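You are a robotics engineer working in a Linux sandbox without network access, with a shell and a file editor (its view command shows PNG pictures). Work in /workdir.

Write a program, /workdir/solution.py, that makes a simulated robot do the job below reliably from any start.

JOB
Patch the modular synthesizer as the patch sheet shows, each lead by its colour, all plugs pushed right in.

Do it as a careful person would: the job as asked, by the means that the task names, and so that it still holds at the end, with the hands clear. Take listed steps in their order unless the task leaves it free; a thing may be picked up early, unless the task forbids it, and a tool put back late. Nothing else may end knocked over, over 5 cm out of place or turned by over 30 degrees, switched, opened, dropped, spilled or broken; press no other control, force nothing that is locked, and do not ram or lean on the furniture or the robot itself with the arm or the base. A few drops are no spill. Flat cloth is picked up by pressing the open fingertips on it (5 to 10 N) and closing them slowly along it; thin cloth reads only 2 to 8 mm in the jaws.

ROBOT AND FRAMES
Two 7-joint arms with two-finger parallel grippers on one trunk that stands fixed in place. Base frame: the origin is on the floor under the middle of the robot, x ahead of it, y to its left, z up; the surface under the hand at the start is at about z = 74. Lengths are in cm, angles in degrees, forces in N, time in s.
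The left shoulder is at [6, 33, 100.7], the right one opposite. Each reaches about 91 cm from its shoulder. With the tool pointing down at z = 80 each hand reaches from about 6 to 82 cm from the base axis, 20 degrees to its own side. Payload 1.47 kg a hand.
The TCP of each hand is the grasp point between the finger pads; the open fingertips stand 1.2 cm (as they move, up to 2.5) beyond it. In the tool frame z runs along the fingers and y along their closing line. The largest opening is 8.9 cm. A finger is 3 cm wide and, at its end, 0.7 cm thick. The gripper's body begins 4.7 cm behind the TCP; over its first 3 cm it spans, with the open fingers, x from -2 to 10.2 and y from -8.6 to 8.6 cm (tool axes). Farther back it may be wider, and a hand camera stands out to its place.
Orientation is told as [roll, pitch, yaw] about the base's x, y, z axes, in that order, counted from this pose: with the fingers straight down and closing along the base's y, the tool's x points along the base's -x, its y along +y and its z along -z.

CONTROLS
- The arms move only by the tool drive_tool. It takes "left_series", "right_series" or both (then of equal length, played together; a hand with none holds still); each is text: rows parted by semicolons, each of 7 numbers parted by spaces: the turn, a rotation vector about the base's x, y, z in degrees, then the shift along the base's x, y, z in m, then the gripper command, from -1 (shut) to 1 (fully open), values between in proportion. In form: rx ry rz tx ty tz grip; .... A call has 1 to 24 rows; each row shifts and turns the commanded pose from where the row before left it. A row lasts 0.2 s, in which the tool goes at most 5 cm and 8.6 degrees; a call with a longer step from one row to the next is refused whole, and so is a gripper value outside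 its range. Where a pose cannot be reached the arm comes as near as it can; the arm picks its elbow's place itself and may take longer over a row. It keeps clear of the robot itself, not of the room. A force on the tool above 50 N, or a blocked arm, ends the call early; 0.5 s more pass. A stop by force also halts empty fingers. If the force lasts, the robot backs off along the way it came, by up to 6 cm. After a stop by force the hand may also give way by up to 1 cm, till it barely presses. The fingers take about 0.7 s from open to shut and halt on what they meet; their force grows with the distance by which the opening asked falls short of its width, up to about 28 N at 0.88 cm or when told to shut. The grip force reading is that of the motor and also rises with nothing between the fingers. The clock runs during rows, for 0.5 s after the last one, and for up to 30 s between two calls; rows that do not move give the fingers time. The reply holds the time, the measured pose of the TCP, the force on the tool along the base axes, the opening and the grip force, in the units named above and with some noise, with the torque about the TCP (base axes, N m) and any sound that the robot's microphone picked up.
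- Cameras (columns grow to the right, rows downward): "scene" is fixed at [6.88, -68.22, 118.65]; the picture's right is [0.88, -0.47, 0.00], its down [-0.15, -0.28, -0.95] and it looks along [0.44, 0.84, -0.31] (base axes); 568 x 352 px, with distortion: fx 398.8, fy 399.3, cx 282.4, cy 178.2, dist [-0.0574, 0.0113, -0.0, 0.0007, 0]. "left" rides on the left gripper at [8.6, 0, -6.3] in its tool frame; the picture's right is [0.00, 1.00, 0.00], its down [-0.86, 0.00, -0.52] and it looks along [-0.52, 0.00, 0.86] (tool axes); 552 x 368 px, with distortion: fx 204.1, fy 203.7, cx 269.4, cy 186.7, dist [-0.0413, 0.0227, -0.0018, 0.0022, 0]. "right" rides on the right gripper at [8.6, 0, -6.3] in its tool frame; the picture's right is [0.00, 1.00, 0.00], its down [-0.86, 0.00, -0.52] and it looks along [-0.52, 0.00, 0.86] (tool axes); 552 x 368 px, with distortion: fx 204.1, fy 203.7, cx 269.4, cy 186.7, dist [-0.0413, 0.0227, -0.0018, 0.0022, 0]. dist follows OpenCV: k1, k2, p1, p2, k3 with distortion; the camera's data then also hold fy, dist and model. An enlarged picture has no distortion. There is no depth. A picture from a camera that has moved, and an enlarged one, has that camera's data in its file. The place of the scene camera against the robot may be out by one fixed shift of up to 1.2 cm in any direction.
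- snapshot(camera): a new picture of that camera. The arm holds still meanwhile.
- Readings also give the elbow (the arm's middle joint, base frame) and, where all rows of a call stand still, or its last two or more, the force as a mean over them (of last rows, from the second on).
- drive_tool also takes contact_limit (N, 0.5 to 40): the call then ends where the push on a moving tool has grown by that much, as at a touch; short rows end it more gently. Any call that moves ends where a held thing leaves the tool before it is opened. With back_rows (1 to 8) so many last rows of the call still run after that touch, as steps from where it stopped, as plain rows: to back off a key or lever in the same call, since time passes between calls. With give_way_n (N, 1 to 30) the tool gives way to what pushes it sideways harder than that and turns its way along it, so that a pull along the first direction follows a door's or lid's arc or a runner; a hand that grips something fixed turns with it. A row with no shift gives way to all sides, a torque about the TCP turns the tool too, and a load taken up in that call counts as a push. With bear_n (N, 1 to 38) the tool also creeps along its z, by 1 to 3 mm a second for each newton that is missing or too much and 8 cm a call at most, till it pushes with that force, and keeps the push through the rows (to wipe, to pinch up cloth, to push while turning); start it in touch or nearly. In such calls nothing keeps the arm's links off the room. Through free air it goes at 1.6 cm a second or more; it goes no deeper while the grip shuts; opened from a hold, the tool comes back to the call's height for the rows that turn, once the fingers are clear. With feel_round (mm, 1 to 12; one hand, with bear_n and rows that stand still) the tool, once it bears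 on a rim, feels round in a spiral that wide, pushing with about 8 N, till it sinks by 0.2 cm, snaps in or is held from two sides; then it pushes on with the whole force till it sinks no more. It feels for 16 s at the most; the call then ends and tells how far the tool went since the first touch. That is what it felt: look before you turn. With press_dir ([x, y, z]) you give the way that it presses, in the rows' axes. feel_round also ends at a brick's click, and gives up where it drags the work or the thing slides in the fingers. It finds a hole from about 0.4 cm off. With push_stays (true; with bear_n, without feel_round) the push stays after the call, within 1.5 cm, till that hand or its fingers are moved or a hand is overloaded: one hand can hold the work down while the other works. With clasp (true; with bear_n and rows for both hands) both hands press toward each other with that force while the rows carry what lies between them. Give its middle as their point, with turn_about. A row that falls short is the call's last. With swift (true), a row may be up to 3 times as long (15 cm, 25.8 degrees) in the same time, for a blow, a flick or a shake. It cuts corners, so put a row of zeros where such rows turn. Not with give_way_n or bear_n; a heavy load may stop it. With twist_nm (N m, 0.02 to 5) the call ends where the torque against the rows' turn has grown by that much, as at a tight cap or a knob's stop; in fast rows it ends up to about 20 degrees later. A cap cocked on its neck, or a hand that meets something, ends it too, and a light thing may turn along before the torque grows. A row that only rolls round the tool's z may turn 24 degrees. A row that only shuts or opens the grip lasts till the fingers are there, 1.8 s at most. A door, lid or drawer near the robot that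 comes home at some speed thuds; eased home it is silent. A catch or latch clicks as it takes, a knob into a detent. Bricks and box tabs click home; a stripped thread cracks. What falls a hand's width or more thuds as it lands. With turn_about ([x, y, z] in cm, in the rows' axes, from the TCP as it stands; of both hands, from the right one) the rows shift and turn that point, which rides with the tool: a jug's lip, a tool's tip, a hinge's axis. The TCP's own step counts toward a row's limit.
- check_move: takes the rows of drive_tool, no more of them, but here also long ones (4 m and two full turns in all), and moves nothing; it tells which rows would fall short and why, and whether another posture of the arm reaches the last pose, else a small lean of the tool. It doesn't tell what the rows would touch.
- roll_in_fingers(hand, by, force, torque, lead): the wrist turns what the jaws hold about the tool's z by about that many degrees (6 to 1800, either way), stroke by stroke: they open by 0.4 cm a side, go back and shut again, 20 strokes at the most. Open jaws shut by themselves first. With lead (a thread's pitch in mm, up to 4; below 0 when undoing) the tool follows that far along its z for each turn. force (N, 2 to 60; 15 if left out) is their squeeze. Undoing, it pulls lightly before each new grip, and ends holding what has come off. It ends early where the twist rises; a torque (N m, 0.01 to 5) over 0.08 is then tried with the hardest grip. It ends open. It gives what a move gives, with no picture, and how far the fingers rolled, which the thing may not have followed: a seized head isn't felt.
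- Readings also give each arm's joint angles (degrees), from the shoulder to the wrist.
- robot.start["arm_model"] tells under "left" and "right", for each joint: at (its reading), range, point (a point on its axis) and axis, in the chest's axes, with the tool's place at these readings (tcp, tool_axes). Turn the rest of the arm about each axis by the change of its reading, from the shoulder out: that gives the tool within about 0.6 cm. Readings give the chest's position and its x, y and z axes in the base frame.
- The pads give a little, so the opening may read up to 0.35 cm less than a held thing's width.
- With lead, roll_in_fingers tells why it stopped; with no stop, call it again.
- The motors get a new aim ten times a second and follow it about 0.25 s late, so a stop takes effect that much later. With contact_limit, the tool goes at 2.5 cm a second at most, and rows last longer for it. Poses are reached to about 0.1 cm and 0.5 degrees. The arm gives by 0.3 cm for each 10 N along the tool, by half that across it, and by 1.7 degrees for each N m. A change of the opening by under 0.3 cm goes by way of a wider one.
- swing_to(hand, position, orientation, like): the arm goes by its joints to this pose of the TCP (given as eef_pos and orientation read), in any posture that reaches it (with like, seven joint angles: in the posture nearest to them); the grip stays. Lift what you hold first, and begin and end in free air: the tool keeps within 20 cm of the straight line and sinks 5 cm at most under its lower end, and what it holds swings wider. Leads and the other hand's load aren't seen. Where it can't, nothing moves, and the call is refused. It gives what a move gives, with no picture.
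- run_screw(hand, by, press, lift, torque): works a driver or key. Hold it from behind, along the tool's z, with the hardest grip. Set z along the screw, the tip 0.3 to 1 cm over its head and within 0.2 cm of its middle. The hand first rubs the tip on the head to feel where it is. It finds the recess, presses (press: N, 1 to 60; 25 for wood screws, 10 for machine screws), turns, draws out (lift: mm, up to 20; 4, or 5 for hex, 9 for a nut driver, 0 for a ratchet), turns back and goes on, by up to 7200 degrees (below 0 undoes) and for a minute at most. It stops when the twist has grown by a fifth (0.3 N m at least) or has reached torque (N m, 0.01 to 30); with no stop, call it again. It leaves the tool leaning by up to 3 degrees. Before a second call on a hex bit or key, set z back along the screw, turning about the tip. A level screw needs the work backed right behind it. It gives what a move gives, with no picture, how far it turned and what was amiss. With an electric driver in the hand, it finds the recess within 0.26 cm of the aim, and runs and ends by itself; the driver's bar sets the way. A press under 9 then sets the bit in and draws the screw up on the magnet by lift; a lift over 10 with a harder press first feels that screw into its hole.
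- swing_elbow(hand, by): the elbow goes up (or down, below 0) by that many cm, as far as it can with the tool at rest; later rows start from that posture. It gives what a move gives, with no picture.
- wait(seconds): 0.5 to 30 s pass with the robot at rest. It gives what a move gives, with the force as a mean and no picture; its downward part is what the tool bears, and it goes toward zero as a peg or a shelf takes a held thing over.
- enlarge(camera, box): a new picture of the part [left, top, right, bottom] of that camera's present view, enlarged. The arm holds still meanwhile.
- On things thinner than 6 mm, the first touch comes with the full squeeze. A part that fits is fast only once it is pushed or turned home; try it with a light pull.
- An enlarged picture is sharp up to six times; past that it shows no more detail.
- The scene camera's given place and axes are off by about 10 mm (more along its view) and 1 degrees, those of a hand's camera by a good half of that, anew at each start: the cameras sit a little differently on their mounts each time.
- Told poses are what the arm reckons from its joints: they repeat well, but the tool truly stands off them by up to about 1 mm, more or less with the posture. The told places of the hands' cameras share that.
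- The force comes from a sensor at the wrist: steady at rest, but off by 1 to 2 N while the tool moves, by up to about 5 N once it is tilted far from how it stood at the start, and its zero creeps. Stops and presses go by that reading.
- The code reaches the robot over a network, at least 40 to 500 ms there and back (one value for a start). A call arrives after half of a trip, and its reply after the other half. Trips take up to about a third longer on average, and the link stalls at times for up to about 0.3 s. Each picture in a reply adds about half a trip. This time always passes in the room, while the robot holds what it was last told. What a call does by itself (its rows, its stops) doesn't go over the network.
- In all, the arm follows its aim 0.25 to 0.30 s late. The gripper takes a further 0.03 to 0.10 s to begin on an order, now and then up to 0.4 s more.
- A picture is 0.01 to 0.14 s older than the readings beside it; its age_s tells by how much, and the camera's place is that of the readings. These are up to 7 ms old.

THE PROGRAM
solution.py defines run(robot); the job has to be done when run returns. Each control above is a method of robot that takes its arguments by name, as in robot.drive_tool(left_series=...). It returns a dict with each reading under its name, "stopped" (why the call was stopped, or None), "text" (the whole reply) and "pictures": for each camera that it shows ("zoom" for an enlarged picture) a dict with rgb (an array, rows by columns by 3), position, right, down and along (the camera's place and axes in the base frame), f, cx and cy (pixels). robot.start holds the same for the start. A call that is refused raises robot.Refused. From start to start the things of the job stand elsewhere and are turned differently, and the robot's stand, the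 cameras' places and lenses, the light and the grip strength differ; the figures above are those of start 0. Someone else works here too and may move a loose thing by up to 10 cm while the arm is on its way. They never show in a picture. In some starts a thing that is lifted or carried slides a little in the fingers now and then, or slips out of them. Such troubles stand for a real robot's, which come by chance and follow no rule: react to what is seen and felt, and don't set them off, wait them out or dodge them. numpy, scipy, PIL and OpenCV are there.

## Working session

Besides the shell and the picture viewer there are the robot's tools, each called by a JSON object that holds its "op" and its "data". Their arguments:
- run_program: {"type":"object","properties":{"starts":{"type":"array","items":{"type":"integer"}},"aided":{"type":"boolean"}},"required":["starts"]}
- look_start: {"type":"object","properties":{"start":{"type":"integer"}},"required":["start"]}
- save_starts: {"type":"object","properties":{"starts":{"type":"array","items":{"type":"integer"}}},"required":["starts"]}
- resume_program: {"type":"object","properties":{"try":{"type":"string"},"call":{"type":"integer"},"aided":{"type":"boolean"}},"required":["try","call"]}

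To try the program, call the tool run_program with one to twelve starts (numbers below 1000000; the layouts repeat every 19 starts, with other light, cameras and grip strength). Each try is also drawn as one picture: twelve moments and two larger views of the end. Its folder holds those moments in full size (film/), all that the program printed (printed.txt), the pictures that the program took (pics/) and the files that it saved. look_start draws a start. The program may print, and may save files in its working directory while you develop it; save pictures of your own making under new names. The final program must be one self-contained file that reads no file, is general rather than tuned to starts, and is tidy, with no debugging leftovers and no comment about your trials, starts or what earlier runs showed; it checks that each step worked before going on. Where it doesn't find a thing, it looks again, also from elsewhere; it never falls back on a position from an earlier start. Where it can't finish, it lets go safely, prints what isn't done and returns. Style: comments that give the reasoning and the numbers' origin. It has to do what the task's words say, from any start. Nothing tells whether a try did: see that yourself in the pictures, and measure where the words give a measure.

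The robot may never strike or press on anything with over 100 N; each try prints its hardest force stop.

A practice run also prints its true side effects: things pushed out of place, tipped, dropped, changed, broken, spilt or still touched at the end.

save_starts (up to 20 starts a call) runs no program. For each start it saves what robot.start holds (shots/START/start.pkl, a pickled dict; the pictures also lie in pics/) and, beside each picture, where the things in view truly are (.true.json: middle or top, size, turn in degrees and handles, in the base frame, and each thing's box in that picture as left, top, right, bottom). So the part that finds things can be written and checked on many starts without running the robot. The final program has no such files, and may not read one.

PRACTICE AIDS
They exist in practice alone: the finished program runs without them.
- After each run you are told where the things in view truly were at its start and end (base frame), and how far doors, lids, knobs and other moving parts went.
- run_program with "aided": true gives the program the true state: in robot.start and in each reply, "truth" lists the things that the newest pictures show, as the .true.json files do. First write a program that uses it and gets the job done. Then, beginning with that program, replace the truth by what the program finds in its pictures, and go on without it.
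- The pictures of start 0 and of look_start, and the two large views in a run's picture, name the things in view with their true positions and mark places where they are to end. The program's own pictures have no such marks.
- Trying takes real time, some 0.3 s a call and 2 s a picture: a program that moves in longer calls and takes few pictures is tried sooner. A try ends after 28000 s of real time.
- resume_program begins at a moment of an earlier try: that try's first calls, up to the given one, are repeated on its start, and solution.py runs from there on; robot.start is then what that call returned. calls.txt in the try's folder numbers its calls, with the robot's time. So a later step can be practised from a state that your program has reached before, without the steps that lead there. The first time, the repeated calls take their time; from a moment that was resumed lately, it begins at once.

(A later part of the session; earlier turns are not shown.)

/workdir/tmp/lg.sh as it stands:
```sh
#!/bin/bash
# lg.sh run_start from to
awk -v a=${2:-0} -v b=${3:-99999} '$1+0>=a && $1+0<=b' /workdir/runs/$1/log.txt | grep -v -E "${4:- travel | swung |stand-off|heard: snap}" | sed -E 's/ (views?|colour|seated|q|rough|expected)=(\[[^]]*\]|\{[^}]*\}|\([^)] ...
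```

View /workdir/tmp/m.png

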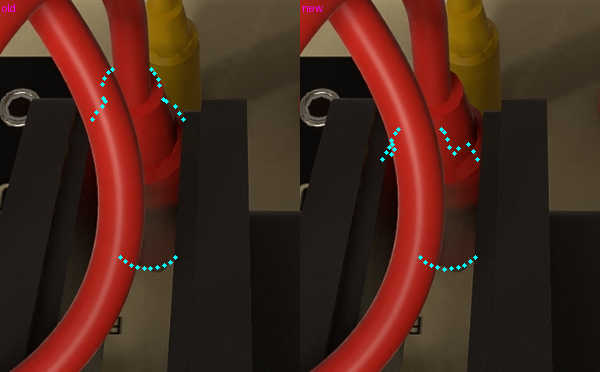

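{"op": "run_program", "data": {"starts": [3,9,10,13,15,16,17,18,11,2], "aided": true}}

```text
start 3: the program ran to its end; ended at 1194 s after 584 calls; force stops 0; side effects: none; picture: runs/027_start3/film.png
truly, at the start (base frame, cm): yellow synth lead middle [36.0, 19.2, 74.3]; yellow mini plug middle [44.3, 21.8, 74.5], turned -89.0 degrees; yellow mini plug middle [45.6, 17.4, 74.5], turned -89.0 degrees; red synth lead middle [31.3, 5.5, 74.3]; red mini plug middle [39.1, 11.5, 74.5], turned -65.0 degrees; red mini plug middle [39.8, 7.0, 74.5], turned -65.0 degrees; blue synth lead middle [34.0, -23.1, 74.3]; blue mini plug middle [42.0, -19.8, 74.5], turned -83.0 degrees; blue mini plug middle [43.7, -24.1, 74.5], turned -83.0 degrees; green synth lead middle [39.3, -31.2, 74.3]; green mini plug middle [48.8, -29.0, 74.5], turned -89.0 degrees; green mini plug middle [47.7, -33.4, 74.5], turned -89.0 degrees; amplifier offset knob middle [57.1, -19.7, 85.9], turned to 25.0 degrees (shut -140.0, open 140.0); amplifier gain knob middle [56.7, -15.5, 85.9], turned to -40.0 degrees (shut -140.0, open 140.0); envelope decay knob middle [56.2, -10.1, 85.9], turned to 70.0 degrees (shut -140.0, open 140.0); filter resonance knob middle [55.7, -4.8, 85.9], turned to 25.0 degrees (shut -140.0, open 140.0)
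truly, at the end (base frame, cm): yellow synth lead middle [46.1, 1.6, 79.4]; yellow mini plug middle [52.6, -3.0, 80.6], turned -70.0 degrees; yellow mini plug middle [51.4, 9.0, 80.6], turned -85.0 degrees; red synth lead middle [44.4, -0.1, 80.4]; red mini plug middle [52.3, 0.0, 80.6], turned -69.0 degrees; red mini plug middle [52.0, 3.0, 80.6], turned -85.0 degrees; blue synth lead middle [50.9, -10.3, 78.9]; blue mini plug middle [52.9, -6.0, 80.6], turned -77.0 degrees; blue mini plug middle [53.8, -14.9, 80.6], turned -72.0 degrees; green synth lead middle [48.1, -13.7, 79.2]; green mini plug middle [53.5, -11.9, 80.6], turned -24.0 degrees; green mini plug middle [54.1, -17.9, 80.6], turned -83.0 degrees; amplifier offset knob middle [57.2, -19.7, 85.9], turned to 25.0 degrees (shut -140.0, open 140.0); amplifier gain knob middle [56.7, -15.5, 85.9], turned to -40.0 degrees (shut -140.0, open 140.0); lfo rate knob middle [54.2, 10.8, 85.9], turned to -40.0 degrees (shut -140.0, open 140.0); envelope decay knob middle [56.2, -10.1, 85.9], turned to 70.0 degrees (shut -140.0, open 140.0)
truly, parts that move: amplifier offset knob turns from -140 (shut) to 140 (open) degrees: 25 at the start, 25 to 25 on the way, 25 at the end; amplifier gain knob turns from -140 (shut) to 140 (open) degrees: -40 at the start, -40 to -40 on the way, -40 at the end; envelope decay knob turns from -140 (shut) to 140 (open) degrees: 70 at the start, 70 to 70 on the way, 70 at the end; filter resonance knob turns from -140 (shut) to 140 (open) degrees: 25 at the start, 25 to 25 on the way, 25 at the end; lfo rate knob turns from -140 (shut) to 140 (open) degrees: -40 at the start, -40 to -40 on the way, -40 at the end; oscillator tune knob turns from -140 (shut) to 140 (open) degrees: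 25 at the start, 25 to 25 on the way, 25 at the end; filter frequency knob turns from -140 (shut) to 140 (open) degrees: -40 at the start, -40 to -40 on the way, -40 at the end
243 Setback: the blue plug does not lie as it seemed.
266 Setback: the blue plug does not lie as it seemed.
506 Setback: stopped in row 5 (right hand): the held thing left the tool; the commanded pose is now the measured one.
584 in: 8 worst 0.14
584 All plugs are right in.

start 9: the program ran to its end; ended at 841 s after 426 calls; force stops 0; side effects: none; picture: runs/027_start9/film.png
truly, at the start (base frame, cm): yellow synth lead middle [33.4, 32.6, 74.3]; yellow mini plug middle [39.2, 39.0, 74.5], turned -58.0 degrees; yellow mini plug middle [42.6, 35.9, 74.5], turned -58.0 degrees; red synth lead middle [33.9, 26.0, 74.3]; red mini plug middle [42.6, 30.5, 74.5], turned -75.0 degrees; red mini plug middle [42.6, 26.0, 74.5], turned -75.0 degrees; blue synth lead middle [27.5, 3.6, 74.2]; blue mini plug middle [36.2, 3.7, 74.5], turned -105.0 degrees; blue mini plug middle [36.3, -0.9, 74.5], turned -105.0 degrees; green synth lead middle [30.5, -13.0, 74.3]; green mini plug middle [40.2, -13.0, 74.5], turned -102.0 degrees; green mini plug middle [38.2, -17.0, 74.5], turned -102.0 degrees; amplifier offset knob middle [55.3, -4.9, 85.9], turned to 25.0 degrees (shut -140.0, open 140.0); amplifier gain knob middle [55.2, -0.7, 85.9], turned to -40.0 degrees (shut -140.0, open 140.0); envelope decay knob middle [54.9, 4.7, 85.9], turned to 70.0 degrees (shut -140.0, open 140.0); lfo rate knob middle [54.0, 25.7, 85.9], turned to -40.0 degrees (shut -140.0, open 140.0)
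truly, at the end (base frame, cm): yellow synth lead middle [45.8, 16.8, 79.2]; yellow mini plug middle [51.7, 12.1, 80.6], turned -73.0 degrees; yellow mini plug middle [51.2, 24.0, 80.6], turned -86.0 degrees; red synth lead middle [43.7, 15.6, 80.1]; red mini plug middle [51.6, 15.1, 80.6], turned -72.0 degrees; red mini plug middle [51.4, 18.0, 80.6], turned -88.0 degrees; blue synth lead middle [43.8, 5.2, 80.8]; blue mini plug middle [51.8, 9.1, 80.6], turned -88.0 degrees; blue mini plug middle [52.2, 0.1, 80.6], turned -103.0 degrees; green synth lead middle [45.0, 2.0, 81.1]; green mini plug middle [52.4, -2.9, 80.6], turned -93.0 degrees; green mini plug middle [52.1, 3.1, 80.6], turned -112.0 degrees; lfo rate knob middle [54.0, 25.7, 85.9], turned to -40.0 degrees (shut -140.0, open 140.0); oscillator tune knob middle [54.3, 19.7, 85.9], turned to 25.0 degrees (shut -140.0, open 140.0); filter frequency knob middle [54.5, 14.3, 85.9], turned to -40.0 degrees (shut -140.0, open 140.0); microphone clip middle [46.5, -33.0, 76.6], turned -90.0 degrees
truly, parts that move: amplifier offset knob turns from -140 (shut) to 140 (open) degrees: 25 at the start, 25 to 25 on the way, 25 at the end; amplifier gain knob turns from -140 (shut) to 140 (open) degrees: -40 at the start, -40 to -40 on the way, -40 at the end; envelope decay knob turns from -140 (shut) to 140 (open) degrees: 70 at the start, 70 to 70 on the way, 70 at the end; lfo rate knob turns from -140 (shut) to 140 (open) degrees: -40 at the start, -40 to -40 on the way, -40 at the end; filter resonance knob turns from -140 (shut) to 140 (open) degrees: 25 at the start, 25 to 25 on the way, 25 at the end; oscillator tune knob turns from -140 (shut) to 140 (open) degrees: 25 at the start, 25 to 25 on the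 way, 25 at the end; filter frequency knob turns from -140 (shut) to 140 (open) degrees: -40 at the start, -40 to -40 on the way, -40 at the end
426 in: 8 worst 0.10
426 All plugs are right in.

start 10: the program ran to its end; ended at 753 s after 453 calls; force stops 0; side effects: none; picture: runs/027_start10/film.png
truly, at the start (base frame, cm): yellow synth lead middle [37.3, 27.9, 74.3]; yellow mini plug middle [45.6, 30.5, 74.5], turned -88.0 degrees; yellow mini plug middle [47.0, 26.2, 74.5], turned -88.0 degrees; red synth lead middle [41.1, 7.1, 74.3]; red mini plug middle [50.2, 10.6, 74.5], turned -82.0 degrees; red mini plug middle [49.7, 6.0, 74.5], turned -82.0 degrees; blue synth lead middle [39.1, -1.4, 74.3]; blue mini plug middle [47.1, 1.8, 74.5], turned -84.0 degrees; blue mini plug middle [48.8, -2.4, 74.5], turned -84.0 degrees; green synth lead middle [42.7, -18.7, 74.3]; green mini plug middle [51.1, -13.6, 74.5], turned -71.0 degrees; green mini plug middle [51.4, -18.1, 74.5], turned -71.0 degrees; amplifier gain knob middle [61.5, -8.2, 85.9], turned to -40.0 degrees (shut -140.0, open 140.0); amplifier offset knob middle [61.3, -12.4, 85.9], turned to 25.0 degrees (shut -140.0, open 140.0); envelope decay knob middle [61.7, -2.8, 85.9], turned to 70.0 degrees (shut -140.0, open 140.0); filter resonance knob middle [62.0, 2.6, 85.9], turned to 25.0 degrees (shut -140.0, open 140.0)
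truly, at the end (base frame, cm): yellow synth lead middle [54.4, 9.9, 78.7]; yellow mini plug middle [59.2, 4.8, 80.6], turned -72.0 degrees; yellow mini plug middle [59.7, 16.8, 80.6], turned -92.0 degrees; red synth lead middle [53.9, 7.0, 81.1]; red mini plug middle [59.4, 10.8, 80.6], turned -94.0 degrees; red mini plug middle [59.3, 7.8, 80.6], turned -98.0 degrees; blue synth lead middle [50.4, -2.7, 81.3]; blue mini plug middle [59.0, 1.8, 80.6], turned -68.0 degrees; blue mini plug middle [58.6, -7.2, 80.6], turned -89.0 degrees; green synth lead middle [50.0, -6.7, 81.4]; green mini plug middle [58.8, -4.2, 80.6], turned -93.0 degrees; green mini plug middle [58.5, -10.2, 80.6], turned -109.0 degrees
truly, parts that move: amplifier gain knob turns from -140 (shut) to 140 (open) degrees: -40 at the start, -40 to -40 on the way, -40 at the end; amplifier offset knob turns from -140 (shut) to 140 (open) degrees: 25 at the start, 25 to 25 on the way, 25 at the end; envelope decay knob turns from -140 (shut) to 140 (open) degrees: 70 at the start, 70 to 70 on the way, 70 at the end; filter resonance knob turns from -140 (shut) to 140 (open) degrees: 25 at the start, 25 to 25 on the way, 25 at the end; filter frequency knob turns from -140 (shut) to 140 (open) degrees: -40 at the start, -40 to -40 on the way, -40 at the end; oscillator tune knob turns from -140 (shut) to 140 (open) degrees: 25 at the start, 25 to 25 on the way, 25 at the end; lfo rate knob turns from -140 (shut) to 140 (open) degrees: -40 at the start, -40 to -40 on the way, -40 at the end
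180 Setback: the fingers missed the red lead.
453 in: 8 worst 0.14
453 All plugs are right in.

start 13: the program ran to its end; ended at 679 s after 441 calls; force stops 0; side effects: none; picture: runs/027_start13/film.png
truly, at the start (base frame, cm): yellow synth lead middle [39.5, 31.6, 74.3]; yellow mini plug middle [47.9, 29.3, 74.5], turned -121.0 degrees; yellow mini plug middle [46.7, 24.9, 74.5], turned -121.0 degrees; red synth lead middle [28.1, -2.1, 74.2]; red mini plug middle [35.8, 4.0, 74.5], turned -64.0 degrees; red mini plug middle [36.6, -0.5, 74.5], turned -64.0 degrees; blue synth lead middle [26.8, -8.8, 74.4]; blue mini plug middle [34.4, -4.8, 74.6], turned -76.0 degrees; blue mini plug middle [36.6, -8.8, 74.5], turned -80.0 degrees; green synth lead middle [38.8, -23.8, 74.3]; green mini plug middle [47.8, -27.5, 74.5], turned -124.0 degrees; green mini plug middle [44.3, -30.4, 74.5], turned -124.0 degrees; amplifier offset knob middle [54.5, -16.0, 85.9], turned to 25.0 degrees (shut -140.0, open 140.0); amplifier gain knob middle [54.5, -11.8, 85.9], turned to -40.0 degrees (shut -140.0, open 140.0); envelope decay knob middle [54.4, -6.4, 85.9], turned to 70.0 degrees (shut -140.0, open 140.0); filter resonance knob middle [54.3, -1.0, 85.9], turned to 25.0 degrees (shut -140.0, open 140.0)
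truly, at the end (base frame, cm): yellow synth lead middle [45.1, 6.2, 79.6]; yellow mini plug middle [51.4, 1.1, 80.6], turned -74.0 degrees; yellow mini plug middle [51.1, 13.1, 80.6], turned -89.0 degrees; red synth lead middle [42.8, 6.0, 81.3]; red mini plug middle [51.3, 7.1, 80.6], turned -96.0 degrees; red mini plug middle [51.3, 4.1, 80.6], turned -115.0 degrees; blue synth lead middle [43.3, -6.8, 80.2]; blue mini plug middle [51.4, -1.9, 80.6], turned -64.0 degrees; blue mini plug middle [51.6, -10.9, 80.6], turned -88.0 degrees; green synth lead middle [44.0, -9.4, 81.2]; green mini plug middle [51.6, -13.9, 80.6], turned -89.0 degrees; green mini plug middle [51.5, -7.9, 80.6], turned -112.0 degrees; lfo rate knob middle [54.0, 14.6, 85.9], turned to -40.0 degrees (shut -140.0, open 140.0); amplifier offset knob middle [54.6, -16.0, 85.9], turned to 25.0 degrees (shut -140.0, open 140.0); amplifier gain knob middle [54.5, -11.8, 85.9], turned to -40.0 degrees (shut -140.0, open 140.0); oscillator tune knob middle [54.1, 8.6, 85.9], turned to 25.0 degrees (shut -140.0, open 140.0)
truly, parts that move: amplifier offset knob turns from -140 (shut) to 140 (open) degrees: 25 at the start, 25 to 25 on the way, 25 at the end; amplifier gain knob turns from -140 (shut) to 140 (open) degrees: -40 at the start, -40 to -40 on the way, -40 at the end; envelope decay knob turns from -140 (shut) to 140 (open) degrees: 70 at the start, 70 to 70 on the way, 70 at the end; filter resonance knob turns from -140 (shut) to 140 (open) degrees: 25 at the start, 25 to 25 on the way, 25 at the end; lfo rate knob turns from -140 (shut) to 140 (open) degrees: -40 at the start, -40 to -40 on the way, -40 at the end; oscillator tune knob turns from -140 (shut) to 140 (open) degrees: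 25 at the start, 25 to 25 on the way, 25 at the end; filter frequency knob turns from -140 (shut) to 140 (open) degrees: -40 at the start, -40 to -40 on the way, -40 at the end
441 in: 8 worst 0.14
441 All plugs are right in.

start 15: the program ran to its end; ended at 571 s after 408 calls; force stops 0; side effects: none; picture: runs/027_start15/film.png
truly, at the start (base frame, cm): yellow synth lead middle [39.8, 34.7, 74.3]; yellow mini plug middle [48.5, 35.1, 74.5], turned -103.0 degrees; yellow mini plug middle [48.7, 30.5, 74.5], turned -103.0 degrees; red synth lead middle [38.0, 17.0, 74.3]; red mini plug middle [47.6, 15.1, 74.5], turned -114.0 degrees; red mini plug middle [44.7, 11.5, 74.5], turned -114.0 degrees; blue synth lead middle [35.0, -5.9, 74.3]; blue mini plug middle [43.3, -8.5, 74.5], turned -122.0 degrees; blue mini plug middle [42.0, -12.8, 74.5], turned -122.0 degrees; green synth lead middle [39.7, -31.0, 74.3]; green mini plug middle [46.1, -23.6, 74.5], turned -53.0 degrees; green mini plug middle [47.8, -27.8, 74.5], turned -53.0 degrees; amplifier offset knob middle [59.2, -12.1, 85.9], turned to 25.0 degrees (shut -140.0, open 140.0); amplifier gain knob middle [59.1, -7.9, 85.9], turned to -40.0 degrees (shut -140.0, open 140.0); envelope decay knob middle [59.0, -2.5, 85.9], turned to 70.0 degrees (shut -140.0, open 140.0); oscillator tune knob middle [58.8, 12.5, 85.9], turned to 25.0 degrees (shut -140.0, open 140.0)
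truly, at the end (base frame, cm): yellow synth lead middle [52.5, 10.3, 79.1]; yellow mini plug middle [55.9, 16.9, 80.6], turned -89.0 degrees; yellow mini plug middle [56.0, 4.9, 80.6], turned -142.0 degrees; red synth lead middle [47.7, 8.3, 80.6]; red mini plug middle [56.0, 11.0, 80.6], turned -74.0 degrees; red mini plug middle [56.0, 7.9, 80.6], turned -89.0 degrees; blue synth lead middle [47.8, -1.8, 80.8]; blue mini plug middle [56.1, 1.9, 80.6], turned -94.0 degrees; blue mini plug middle [56.2, -7.1, 80.6], turned -97.0 degrees; green synth lead middle [48.7, -5.5, 81.1]; green mini plug middle [56.2, -10.0, 80.6], turned -89.0 degrees; green mini plug middle [56.2, -4.0, 80.6], turned -111.0 degrees; lfo rate knob middle [58.8, 18.5, 85.9], turned to -40.0 degrees (shut -140.0, open 140.0); oscillator tune knob middle [58.9, 12.5, 85.9], turned to 25.0 degrees (shut -140.0, open 140.0); amplifier offset knob middle [59.2, -12.1, 85.9], turned to 25.0 degrees (shut -140.0, open 140.0); microphone clip middle [46.5, -43.0, 76.6], turned -90.0 degrees
truly, parts that move: amplifier offset knob turns from -140 (shut) to 140 (open) degrees: 25 at the start, 25 to 25 on the way, 25 at the end; amplifier gain knob turns from -140 (shut) to 140 (open) degrees: -40 at the start, -40 to -40 on the way, -40 at the end; envelope decay knob turns from -140 (shut) to 140 (open) degrees: 70 at the start, 70 to 70 on the way, 70 at the end; oscillator tune knob turns from -140 (shut) to 140 (open) degrees: 25 at the start, 25 to 25 on the way, 25 at the end; lfo rate knob turns from -140 (shut) to 140 (open) degrees: -40 at the start, -40 to -40 on the way, -40 at the end; filter frequency knob turns from -140 (shut) to 140 (open) degrees: -40 at the start, -40 to -40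 on the way, -40 at the end; filter resonance knob turns from -140 (shut) to 140 (open) degrees: 25 at the start, 25 to 25 on the way, 25 at the end
408 in: 8 worst 0.10
408 All plugs are right in.

start 16: the program ran to its end; ended at 678 s after 446 calls; force stops 0; side effects: none; picture: runs/027_start16/film.png
truly, at the start (base frame, cm): yellow synth lead middle [33.0, 29.1, 74.3]; yellow mini plug middle [41.7, 29.7, 74.5], turned -102.0 degrees; yellow mini plug middle [41.9, 25.1, 74.5], turned -102.0 degrees; red synth lead middle [31.9, 11.0, 74.3]; red mini plug middle [41.7, 10.5, 74.5], turned -106.0 degrees; red mini plug middle [39.4, 6.6, 74.5], turned -106.0 degrees; blue synth lead middle [31.9, -2.9, 74.3]; blue mini plug middle [40.5, -3.7, 74.5], turned -111.0 degrees; blue mini plug middle [40.1, -8.3, 74.5], turned -111.0 degrees; green synth lead middle [35.5, -25.5, 74.3]; green mini plug middle [45.1, -27.3, 74.5], turned -113.0 degrees; green mini plug middle [42.3, -30.9, 74.5], turned -113.0 degrees; lfo rate knob middle [56.6, 11.0, 85.9], turned to -40.0 degrees (shut -140.0, open 140.0); oscillator tune knob middle [56.7, 5.0, 85.9], turned to 25.0 degrees (shut -140.0, open 140.0); filter frequency knob middle [56.7, -0.4, 85.9], turned to -40.0 degrees (shut -140.0, open 140.0); filter resonance knob middle [56.7, -4.6, 85.9], turned to 25.0 degrees (shut -140.0, open 140.0)
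truly, at the end (base frame, cm): yellow synth lead middle [48.0, 2.5, 79.2]; yellow mini plug middle [53.8, -2.5, 80.6], turned -75.0 degrees; yellow mini plug middle [53.7, 9.5, 80.6], turned -90.0 degrees; red synth lead middle [45.4, 0.9, 80.8]; red mini plug middle [53.8, 3.5, 80.6], turned -74.0 degrees; red mini plug middle [53.8, 0.5, 80.6], turned -88.0 degrees; blue synth lead middle [45.5, -10.1, 80.5]; blue mini plug middle [53.8, -5.5, 80.6], turned -72.0 degrees; blue mini plug middle [53.8, -14.5, 80.6], turned -90.0 degrees; green synth lead middle [46.3, -12.8, 81.5]; green mini plug middle [53.9, -17.5, 80.6], turned -90.0 degrees; green mini plug middle [53.8, -11.5, 80.6], turned -113.0 degrees; amplifier offset knob middle [56.8, -19.6, 85.9], turned to 25.0 degrees (shut -140.0, open 140.0); amplifier gain knob middle [56.8, -15.4, 85.9], turned to -40.0 degrees (shut -140.0, open 140.0); lfo rate knob middle [56.6, 11.0, 85.9], turned to -40.0 degrees (shut -140.0, open 140.0); envelope decay knob middle [56.7, -10.0, 85.9], turned to 70.0 degrees (shut -140.0, open 140.0)
truly, parts that move: lfo rate knob turns from -140 (shut) to 140 (open) degrees: -40 at the start, -40 to -40 on the way, -40 at the end; oscillator tune knob turns from -140 (shut) to 140 (open) degrees: 25 at the start, 25 to 25 on the way, 25 at the end; filter frequency knob turns from -140 (shut) to 140 (open) degrees: -40 at the start, -40 to -40 on the way, -40 at the end; filter resonance knob turns from -140 (shut) to 140 (open) degrees: 25 at the start, 25 to 25 on the way, 25 at the end; amplifier gain knob turns from -140 (shut) to 140 (open) degrees: -40 at the start, -40 to -40 on the way, -40 at the end; envelope decay knob turns from -140 (shut) to 140 (open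) degrees: 70 at the start, 70 to 70 on the way, 70 at the end; amplifier offset knob turns from -140 (shut) to 140 (open) degrees: 25 at the start, 25 to 25 on the way, 25 at the end
446 in: 8 worst 0.10
446 All plugs are right in.

start 17: the program ran to its end; ended at 723 s after 426 calls; force stops 0; side effects: none; picture: runs/027_start17/film.png
truly, at the start (base frame, cm): yellow synth lead middle [43.3, 29.2, 74.3]; yellow mini plug middle [51.8, 27.4, 74.5], turned -117.0 degrees; yellow mini plug middle [50.9, 23.0, 74.5], turned -117.0 degrees; red synth lead middle [24.1, 8.8, 74.2]; red mini plug middle [33.9, 9.4, 74.5], turned -99.0 degrees; red mini plug middle [32.1, 5.3, 74.5], turned -99.0 degrees; blue synth lead middle [29.0, -10.5, 74.3]; blue mini plug middle [37.5, -12.4, 74.5], turned -118.0 degrees; blue mini plug middle [36.5, -16.8, 74.5], turned -118.0 degrees; green synth lead middle [40.7, -32.4, 74.3]; green mini plug middle [50.2, -34.6, 74.5], turned -115.0 degrees; green mini plug middle [47.3, -38.1, 74.5], turned -115.0 degrees; lfo rate knob middle [51.8, 9.1, 85.9], turned to -40.0 degrees (shut -140.0, open 140.0); oscillator tune knob middle [51.4, 3.1, 85.9], turned to 25.0 degrees (shut -140.0, open 140.0); filter frequency knob middle [51.1, -2.3, 85.9], turned to -40.0 degrees (shut -140.0, open 140.0); amplifier gain knob middle [50.2, -17.2, 85.9], turned to -40.0 degrees (shut -140.0, open 140.0)
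truly, at the end (base frame, cm): yellow synth lead middle [42.5, 1.3, 79.4]; yellow mini plug middle [48.1, -4.2, 80.6], turned -69.0 degrees; yellow mini plug middle [48.8, 7.8, 80.6], turned -93.0 degrees; red synth lead middle [40.0, -0.3, 80.4]; red mini plug middle [48.4, 1.8, 80.6], turned -77.0 degrees; red mini plug middle [48.2, -1.2, 80.6], turned -101.0 degrees; blue synth lead middle [39.4, -10.3, 80.7]; blue mini plug middle [47.9, -7.2, 80.6], turned -93.0 degrees; blue mini plug middle [47.3, -16.2, 80.6], turned -110.0 degrees; green synth lead middle [39.9, -14.3, 81.1]; green mini plug middle [47.2, -19.2, 80.6], turned -92.0 degrees; green mini plug middle [47.5, -13.2, 80.6], turned -108.0 degrees; amplifier offset knob middle [49.9, -21.4, 85.9], turned to 25.0 degrees (shut -140.0, open 140.0); amplifier gain knob middle [50.2, -17.2, 85.9], turned to -40.0 degrees (shut -140.0, open 140.0); envelope decay knob middle [50.5, -11.8, 85.9], turned to 70.0 degrees (shut -140.0, open 140.0); lfo rate knob middle [51.8, 9.1, 85.9], turned to -40.0 degrees (shut -140.0, open 140.0)
truly, parts that move: lfo rate knob turns from -140 (shut) to 140 (open) degrees: -40 at the start, -40 to -40 on the way, -40 at the end; oscillator tune knob turns from -140 (shut) to 140 (open) degrees: 25 at the start, 25 to 25 on the way, 25 at the end; filter frequency knob turns from -140 (shut) to 140 (open) degrees: -40 at the start, -40 to -40 on the way, -40 at the end; amplifier gain knob turns from -140 (shut) to 140 (open) degrees: -40 at the start, -40 to -40 on the way, -40 at the end; amplifier offset knob turns from -140 (shut) to 140 (open) degrees: 25 at the start, 25 to 25 on the way, 25 at the end; envelope decay knob turns from -140 (shut) to 140 (open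) degrees: 70 at the start, 70 to 70 on the way, 70 at the end; filter resonance knob turns from -140 (shut) to 140 (open) degrees: 25 at the start, 25 to 25 on the way, 25 at the end
426 in: 8 worst 0.18
426 All plugs are right in.

start 18: the program ran to its end; ended at 823 s after 461 calls; force stops 0; side effects: none; picture: runs/027_start18/film.png
truly, at the start (base frame, cm): yellow synth lead middle [37.3, 34.1, 74.3]; yellow mini plug middle [45.7, 31.9, 74.5], turned -120.0 degrees; yellow mini plug middle [44.6, 27.5, 74.5], turned -120.0 degrees; red synth lead middle [32.2, 7.2, 74.2]; red mini plug middle [41.5, 10.3, 74.5], turned -84.0 degrees; red mini plug middle [40.8, 5.8, 74.5], turned -84.0 degrees; blue synth lead middle [38.5, -0.8, 74.3]; blue mini plug middle [47.1, -1.9, 74.5], turned -112.0 degrees; blue mini plug middle [46.5, -6.4, 74.5], turned -112.0 degrees; green synth lead middle [44.4, -28.1, 74.3]; green mini plug middle [53.3, -24.2, 74.5], turned -79.0 degrees; green mini plug middle [53.0, -28.7, 74.5], turned -79.0 degrees; amplifier offset knob middle [63.6, -9.8, 85.9], turned to 25.0 degrees (shut -140.0, open 140.0); amplifier gain knob middle [63.5, -5.6, 85.9], turned to -40.0 degrees (shut -140.0, open 140.0); envelope decay knob middle [63.4, -0.2, 85.9], turned to 70.0 degrees (shut -140.0, open 140.0); filter resonance knob middle [63.3, 5.2, 85.9], turned to 25.0 degrees (shut -140.0, open 140.0)
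truly, at the end (base frame, cm): yellow synth lead middle [52.2, 12.9, 80.7]; yellow mini plug middle [60.2, 19.2, 80.6], turned -69.0 degrees; yellow mini plug middle [60.4, 7.2, 80.6], turned -94.0 degrees; red synth lead middle [51.7, 12.1, 81.5]; red mini plug middle [60.3, 13.2, 80.6], turned -90.0 degrees; red mini plug middle [60.3, 10.2, 80.6], turned -108.0 degrees; blue synth lead middle [52.6, 0.4, 80.0]; blue mini plug middle [60.5, 4.2, 80.6], turned -89.0 degrees; blue mini plug middle [60.6, -4.8, 80.6], turned -105.0 degrees; green synth lead middle [54.8, -2.8, 79.4]; green mini plug middle [60.6, -1.8, 80.6], turned -3.0 degrees; green mini plug middle [60.7, -7.8, 80.6], turned -91.0 degrees
truly, parts that move: amplifier offset knob turns from -140 (shut) to 140 (open) degrees: 25 at the start, 25 to 25 on the way, 25 at the end; amplifier gain knob turns from -140 (shut) to 140 (open) degrees: -40 at the start, -40 to -40 on the way, -40 at the end; envelope decay knob turns from -140 (shut) to 140 (open) degrees: 70 at the start, 70 to 70 on the way, 70 at the end; filter resonance knob turns from -140 (shut) to 140 (open) degrees: 25 at the start, 25 to 25 on the way, 25 at the end; filter frequency knob turns from -140 (shut) to 140 (open) degrees: -40 at the start, -40 to -40 on the way, -40 at the end; oscillator tune knob turns from -140 (shut) to 140 (open) degrees: 25 at the start, 25 to 25 on the way, 25 at the end; lfo rate knob turns from -140 (shut) to 140 (open) degrees: -40 at the start, -40 to -40 on the way, -40 at the end
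461 in: 8 worst 0.14
461 All plugs are right in.

start 11: the program ran to its end; ended at 788 s after 442 calls; force stops 0; side effects: none; picture: runs/027_start11/film.png
truly, at the start (base frame, cm): yellow synth lead middle [47.7, 20.3, 74.3]; yellow mini plug middle [53.8, 26.4, 74.5], turned -61.0 degrees; yellow mini plug middle [57.0, 23.1, 74.5], turned -61.0 degrees; red synth lead middle [39.4, 9.9, 74.3]; red mini plug middle [48.8, 7.2, 74.5], turned -119.0 degrees; red mini plug middle [45.7, 3.9, 74.5], turned -119.0 degrees; blue synth lead middle [41.0, -11.3, 74.3]; blue mini plug middle [49.6, -10.9, 74.5], turned -103.0 degrees; blue mini plug middle [49.8, -15.5, 74.5], turned -103.0 degrees; green synth lead middle [52.0, -26.9, 74.3]; green mini plug middle [61.7, -27.0, 74.5], turned -103.0 degrees; green mini plug middle [59.6, -31.0, 74.5], turned -103.0 degrees; amplifier offset knob middle [58.4, -16.3, 85.9], turned to 25.0 degrees (shut -140.0, open 140.0); amplifier gain knob middle [59.0, -12.2, 85.9], turned to -40.0 degrees (shut -140.0, open 140.0); envelope decay knob middle [59.9, -6.8, 85.9], turned to 70.0 degrees (shut -140.0, open 140.0); oscillator tune knob middle [62.1, 8.0, 85.9], turned to 25.0 degrees (shut -140.0, open 140.0)
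truly, at the end (base frame, cm): yellow synth lead middle [53.0, 7.0, 79.4]; yellow mini plug middle [58.1, 1.0, 80.6], turned -76.0 degrees; yellow mini plug middle [59.9, 12.9, 80.6], turned -99.0 degrees; red synth lead middle [50.4, 7.3, 81.4]; red mini plug middle [59.0, 7.0, 80.6], turned -104.0 degrees; red mini plug middle [58.6, 4.0, 80.6], turned -126.0 degrees; blue synth lead middle [49.3, -4.4, 79.8]; blue mini plug middle [57.7, -1.9, 80.6], turned -94.0 degrees; blue mini plug middle [56.3, -10.8, 80.6], turned -115.0 degrees; green synth lead middle [51.1, -7.8, 79.4]; green mini plug middle [56.8, -7.8, 80.6], turned -16.0 degrees; green mini plug middle [55.9, -13.8, 80.6], turned -101.0 degrees; amplifier offset knob middle [58.4, -16.3, 85.9], turned to 25.0 degrees (shut -140.0, open 140.0); amplifier gain knob middle [59.1, -12.2, 85.9], turned to -40.0 degrees (shut -140.0, open 140.0)
truly, parts that move: amplifier offset knob turns from -140 (shut) to 140 (open) degrees: 25 at the start, 25 to 25 on the way, 25 at the end; amplifier gain knob turns from -140 (shut) to 140 (open) degrees: -40 at the start, -40 to -40 on the way, -40 at the end; envelope decay knob turns from -140 (shut) to 140 (open) degrees: 70 at the start, 70 to 70 on the way, 70 at the end; oscillator tune knob turns from -140 (shut) to 140 (open) degrees: 25 at the start, 25 to 25 on the way, 25 at the end; lfo rate knob turns from -140 (shut) to 140 (open) degrees: -40 at the start, -40 to -40 on the way, -40 at the end; filter resonance knob turns from -140 (shut) to 140 (open) degrees: 25 at the start, 25 to 25 on the way, 25 at the end; filter frequency knob turns from -140 (shut) to 140 (open) degrees: -40 at the start, -40 to -40 on the way, -40 at the end
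442 in: 8 worst 0.14
442 All plugs are right in.

start 2: the program ran to its end; ended at 663 s after 447 calls; force stops 0; side effects: none; picture: runs/027_start2/film.png
truly, at the start (base frame, cm): yellow synth lead middle [48.0, 30.9, 74.3]; yellow mini plug middle [56.5, 29.1, 74.5], turned -118.0 degrees; yellow mini plug middle [55.6, 24.6, 74.5], turned -118.0 degrees; red synth lead middle [36.4, -1.9, 74.2]; red mini plug middle [45.2, 2.3, 74.5], turned -77.0 degrees; red mini plug middle [45.0, -2.3, 74.5], turned -77.0 degrees; blue synth lead middle [44.2, -11.2, 74.3]; blue mini plug middle [52.5, -9.0, 74.5], turned -90.0 degrees; blue mini plug middle [53.7, -13.4, 74.5], turned -90.0 degrees; green synth lead middle [40.8, -22.5, 74.3]; green mini plug middle [50.5, -24.1, 74.5], turned -112.0 degrees; green mini plug middle [47.7, -27.7, 74.5], turned -111.0 degrees; amplifier offset knob middle [62.9, -16.7, 85.9], turned to 25.0 degrees (shut -140.0, open 140.0); amplifier gain knob middle [63.0, -12.5, 85.9], turned to -40.0 degrees (shut -140.0, open 140.0); oscillator tune knob middle [63.7, 7.9, 85.9], turned to 25.0 degrees (shut -140.0, open 140.0); filter frequency knob middle [63.5, 2.5, 85.9], turned to -40.0 degrees (shut -140.0, open 140.0)
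truly, at the end (base frame, cm): yellow synth lead middle [57.0, 5.9, 79.3]; yellow mini plug middle [61.0, 12.5, 80.6], turned -98.0 degrees; yellow mini plug middle [60.6, 0.5, 80.6], turned -130.0 degrees; red synth lead middle [52.2, 5.8, 81.4]; red mini plug middle [60.8, 6.5, 80.6], turned -97.0 degrees; red mini plug middle [60.7, 3.5, 80.6], turned -119.0 degrees; blue synth lead middle [52.1, -5.8, 80.8]; blue mini plug middle [60.5, -2.5, 80.6], turned -96.0 degrees; blue mini plug middle [60.2, -11.5, 80.6], turned -119.0 degrees; green synth lead middle [52.7, -9.6, 81.1]; green mini plug middle [60.0, -14.5, 80.6], turned -88.0 degrees; green mini plug middle [60.3, -8.5, 80.6], turned -116.0 degrees
truly, parts that move: amplifier offset knob turns from -140 (shut) to 140 (open) degrees: 25 at the start, 25 to 25 on the way, 25 at the end; amplifier gain knob turns from -140 (shut) to 140 (open) degrees: -40 at the start, -40 to -40 on the way, -40 at the end; oscillator tune knob turns from -140 (shut) to 140 (open) degrees: 25 at the start, 25 to 25 on the way, 25 at the end; filter frequency knob turns from -140 (shut) to 140 (open) degrees: -40 at the start, -40 to -40 on the way, -40 at the end; lfo rate knob turns from -140 (shut) to 140 (open) degrees: -40 at the start, -40 to -40 on the way, -40 at the end; envelope decay knob turns from -140 (shut) to 140 (open) degrees: 70 at the start, 70 to 70 on the way, 70 at the end; filter resonance knob turns from -140 (shut) to 140 (open) degrees: 25 at the start, 25 to 25 on the way, 25 at the end
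447 in: 8 worst 0.10
447 All plugs are right in.
```

```bash
cd /workdir; grep -c -E " re-lay | start over" runs/027*/log.txt | tr '\n' ' '; grep -h -E "moved|no longer|hooked|caught" runs/02[67]*/log.txt | cut -c1-150; F=' travel | swung |stand-off|heard: snap|press|in hand|fit plug|side=None'; W=200 tmp/lg.sh 027_start3 266 560 "$F"; echo;  W=200 tmp/lg.sh 027_start10 160 230 "$F"
```

```text
runs/027_start10/log.txt:2 runs/027_start11/log.txt:0 runs/027_start13/log.txt:0 runs/027_start15/log.txt:0 runs/027_start16/log.txt:1 runs/027_start17/log.txt:0 runs/027_start18/log.txt:2 runs/027_start2/log.txt:1 runs/027_start3/log.txt:5 runs/027_start9/log.txt:0 221 t383 caught force=[ 2.8 -0.3 -0.7] at=[35.86  5.13 81.9 ] aim=[34.92  5.42 82.95]
221 !! Setback: the lead is caught on something.
266 t498 fit plug=(41.84 -19.95 74.47 y6.4 d1.0 s0.78) TRUE [ 41.8 -19.82 74.5 ] y7 d0 [ 43.5 -24.12 74.5 ] y7 d0
266 !! Setback: the blue plug does not lie as it seemed.
276 t522 survey point=[ 42.54 -22.07 74.47] plugs=[(43.36 -24.18 74.52 y6.0 d0.9 s0.89) (41.68 -19.97 74.53 y6.4 d0.1 s0.89)] TRUE [ 41.8 -19.82 74.5 ] y7 d0 [ 43.5 -24.12 74.5 ] y7 d0
276 t522 choice side=False jack=9 plug=(41.68 -19.97 74.53 y6.4 d0.1 s0.89) crowd=0.00 merit=7.77
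276 t522 choice side=False jack=6 plug=(41.68 -19.97 74.53 y6.4 d0.1 s0.89) crowd=0.00 merit=8.72
276 t522 re-lay side=right whole=False piece=(43.36 -24.18 74.53 y6.0 d0.0 s1.00) behind=3.00 tool=[ 1. -0. -0.] crowd=0 slide=-0.00 spot=(42.73 -14.54 74.53 y15.6 d0.0 s1.00)
282 t542 grasp touched=True sunk=0.01 flat=True opening=1.08 off=[0.02 0.02 0. ]
299 t587 survey point=[ 42.73 -14.54 74.53] plugs=[(42.76 -14.66 74.55 y15.6 d3.7 s0.91) (41.98 -18.44 74.46 y-31.8 d-0.3 s0.89)] TRUE [ 42.03 -18.39 74.5 ] y-32 d0 [ 42.91 -14.56 74.6 ] y16 d3
299 t587 choice side=left jack=6 plug=(41.98 -18.44 74.46 y-31.8 d-0.3 s0.89) crowd=0.00 merit=-8.44
305 t600 fit plug=(42.03 -18.42 74.55 y-32.0 d1.2 s0.81) TRUE [ 42.03 -18.39 74.5 ] y-32 d0 [ 42.91 -14.56 74.6 ] y16 d3
309 t608 grasp touched=True sunk=-0.04 flat=True opening=1.08 off=[ 0.01 -0.02 0.03]
352 t684 survey point=[41.11 -2.88 74.43] plugs=[(40.93 -3.45 76.12 y154.1 d47.6 s0.74)] TRUE [52.71 -5.95 80.6 ] y14 d24 [40.93 -3.36 75.9 ] y129 d46
352 t684 choice side=False jack=9 plug=(40.93 -3.45 76.12 y154.1 d47.6 s0.74) crowd=31.00 merit=-1.37
352 t684 re-lay side=left whole=False piece=(39.85 -2.17 79.20 y143.8 d0.0 s1.00) behind=8.00 tool=[ 1. -0. -0.] crowd=0 slide=3.14 spot=(46.30 -20.22 74.53 y-60.4 d0.0 s1.00)
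359 t703 grasp touched=False sunk=-0.01 flat=False opening=0.24 off=[ 0.01 -0. 0.02]
379 t753 survey point=[ 46.3 -20.22 74.53] plugs=[(43.77 -17.81 74.80 y-115.4 d-0.3 s0.87)] TRUE [52.71 -5.95 80.6 ] y14 d24 [ 43.78 -17.82 74.7 ] y-113 d8
379 t753 re-lay side=left whole=False piece=(43.77 -17.81 74.53 y-115.4 d0.0 s1.00) behind=3.00 tool=[ 1. -0. -0.] crowd=0 slide=-0.00 spot=(40.33 -20.80 74.53 y-84.4 d0.0 s1.00)
386 t773 grasp touched=True sunk=-0.03 flat=True opening=1.08 off=[ 0.03 -0.02 0.02]
404 t820 survey point=[ 40.33 -20.8 74.53] plugs=[(41.26 -18.61 74.74 y-125.4 d-2.8 s0.87)] TRUE [52.71 -5.95 80.6 ] y14 d24 [ 41.21 -18.63 74.6 ] y-124 d4
404 t820 choice side=right jack=9 plug=(41.26 -18.61 74.74 y-125.4 d-2.8 s0.87) crowd=1.20 merit=-0.45
408 t830 fit plug=(41.21 -18.66 74.69 y-123.8 d5.0 s0.78) TRUE [52.71 -5.95 80.6 ] y14 d24 [ 41.21 -18.63 74.6 ] y-124 d4
412 t839 grasp touched=False sunk=-0.11 flat=False opening=1.08 off=[-0.11 -0.02 0.04]
447 t902 survey point=[ 46.2 -34.02 74.51] plugs=[(47.42 -33.45 74.58 y0.8 d0.5 s0.99) (48.52 -29.07 74.63 y1.0 d-1.0 s0.98)] TRUE [ 48.6 -29. 74.5] y1 d0 [ 47.5 -33.4 74.5] y1 d0
447 t902 choice side=right jack=10 plug=(47.42 -33.45 74.58 y0.8 d0.5 s0.99) crowd=0.00 merit=-12.25
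456 t921 fit plug=(47.34 -33.44 74.59 y0.5 d0.1 s0.84) TRUE [ 48.6 -29. 74.5] y1 d0 [ 47.5 -33.4 74.5] y1 d0
460 t930 grasp touched=True sunk=0.01 flat=True opening=1.08 off=[-0.06 -0. -0.02]
494 t991 survey point=[ 47.56 -24.94 74.3 ] plugs=[(46.29 -23.32 74.93 y-89.2 d12.0 s0.98)] TRUE [ 46.17 -23.35 74.8 ] y-48 d16 [ 53.8 -17.92 80.6 ] y7 d23
494 t991 re-lay side=right whole=False piece=(46.29 -23.32 74.53 y-89.2 d0.0 s1.00) behind=3.00 tool=[ 1. -0. -0.] crowd=0 slide=-0.00 spot=(41.21 -29.76 74.53 y-84.4 d0.0 s1.00)
501 t1009 grasp touched=True sunk=0.01 flat=True opening=1.08 off=[ 0.02 -0.02 -0.01]
506 !! Setback: stopped in row 5 (right hand): the held thing left the tool; the commanded pose is now the measured one.
517 t1046 survey point=[ 41.21 -29.76 74.53] plugs=[(44.19 -23.63 75.03 y-106.3 d1.6 s0.96)] TRUE [ 44.13 -23.61 74.8 ] y-68 d13 [ 53.8 -17.92 80.6 ] y7 d24
517 t1046 choice side=False jack=8 plug=(44.19 -23.63 75.03 y-106.3 d1.6 s0.96) crowd=4.20 merit=-1.33
517 t1046 re-lay side=right whole=False piece=(44.19 -23.63 74.53 y-106.3 d0.0 s1.00) behind=3.00 tool=[ 1. -0. -0.] crowd=0 slide=-0.00 spot=(41.21 -29.76 74.53 y-84.4 d0.0 s1.00)
522 t1061 grasp touched=True sunk=0.02 flat=True opening=1.08 off=[-0.09 -0.03 -0.02]
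538 t1105 survey point=[ 41.21 -29.76 74.53] plugs=[(42.33 -27.28 74.77 y-107.2 d-0.9 s0.97)] TRUE [ 42.3 -27.3 74.6] y-89 d5 [ 53.8 -17.92 80.6 ] y7 d24
538 t1105 choice side=right jack=8 plug=(42.33 -27.28 74.77 y-107.2 d-0.9 s0.97) crowd=0.00 merit=-1.67
544 t1118 fit plug=(42.32 -27.33 74.67 y-106.2 d4.0 s0.75) TRUE [ 42.3 -27.3 74.6] y-89 d5 [ 53.8 -17.92 80.6 ] y7 d24
548 t1127 grasp touched=True sunk=0.02 flat=True opening=1.08 off=[ 0.04 -0.04 -0.03]

170 t271 survey point=[51.1 9.67 74.25] plugs=[(52.55 5.14 74.85 y-42.7 d11.3 s0.92)] TRUE [59.2 10.81 80.6 ] y-3 d24 [52.76 5.15 74.7 ] y-47 d10
170 t271 choice side=False jack=4 plug=(52.55 5.14 74.85 y-42.7 d11.3 s0.92) crowd=36.00 merit=-0.47
170 t271 re-lay side=left whole=False piece=(52.75 5.22 75.17 y-40.3 d0.0 s1.00) behind=9.00 tool=[-1. 0. 0.] crowd=0 slide=5.97 spot=(52.15 24.62 74.53 y63.4 d0.0 s1.00)
180 t291 grasp touched=False sunk=-0.03 flat=False opening=0.0 off=[-0.09 0.01 0.03]
180 !! Setback: the fingers missed the red lead.
192 t316 survey point=[52.55 5.14 74.85] plugs=[(53.73 3.87 74.56 y-43.9 d1.2 s0.93)] TRUE [59.2 10.81 80.6 ] y-3 d24 [53.86 3.84 74.5 ] y-44 d0
192 t316 choice side=False jack=4 plug=(53.73 3.87 74.56 y-43.9 d1.2 s0.93) crowd=55.00 merit=-0.60
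192 t316 re-lay side=left whole=False piece=(53.76 3.89 74.53 y-43.6 d0.0 s1.00) behind=12.34 tool=[ 0.91 -0. 0.41] crowd=0 slide=5.85 spot=(52.01 21.62 74.53 y57.6 d0.0 s1.00)
197 t332 grasp touched=True sunk=-0.01 flat=True opening=0.23 off=[-0.05 0.01 0.01]
213 t373 survey point=[52.01 21.62 74.53] plugs=[(51.57 19.53 74.59 y58.3 d0.7 s0.92)] TRUE [59.2 10.81 80.6 ] y-4 d23 [51.69 19.63 74.6 ] y58 d3
213 t373 choice side=left jack=4 plug=(51.57 19.53 74.59 y58.3 d0.7 s0.92) crowd=0.00 merit=-1.38
220 t386 fit plug=(51.64 19.59 74.61 y58.1 d4.1 s0.71) TRUE [59.2 10.81 80.6 ] y-4 d23 [51.69 19.63 74.6 ] y58 d3
224 t393 grasp touched=False sunk=-0.01 flat=False opening=1.09 off=[-0.08 -0.01 -0. ]
```

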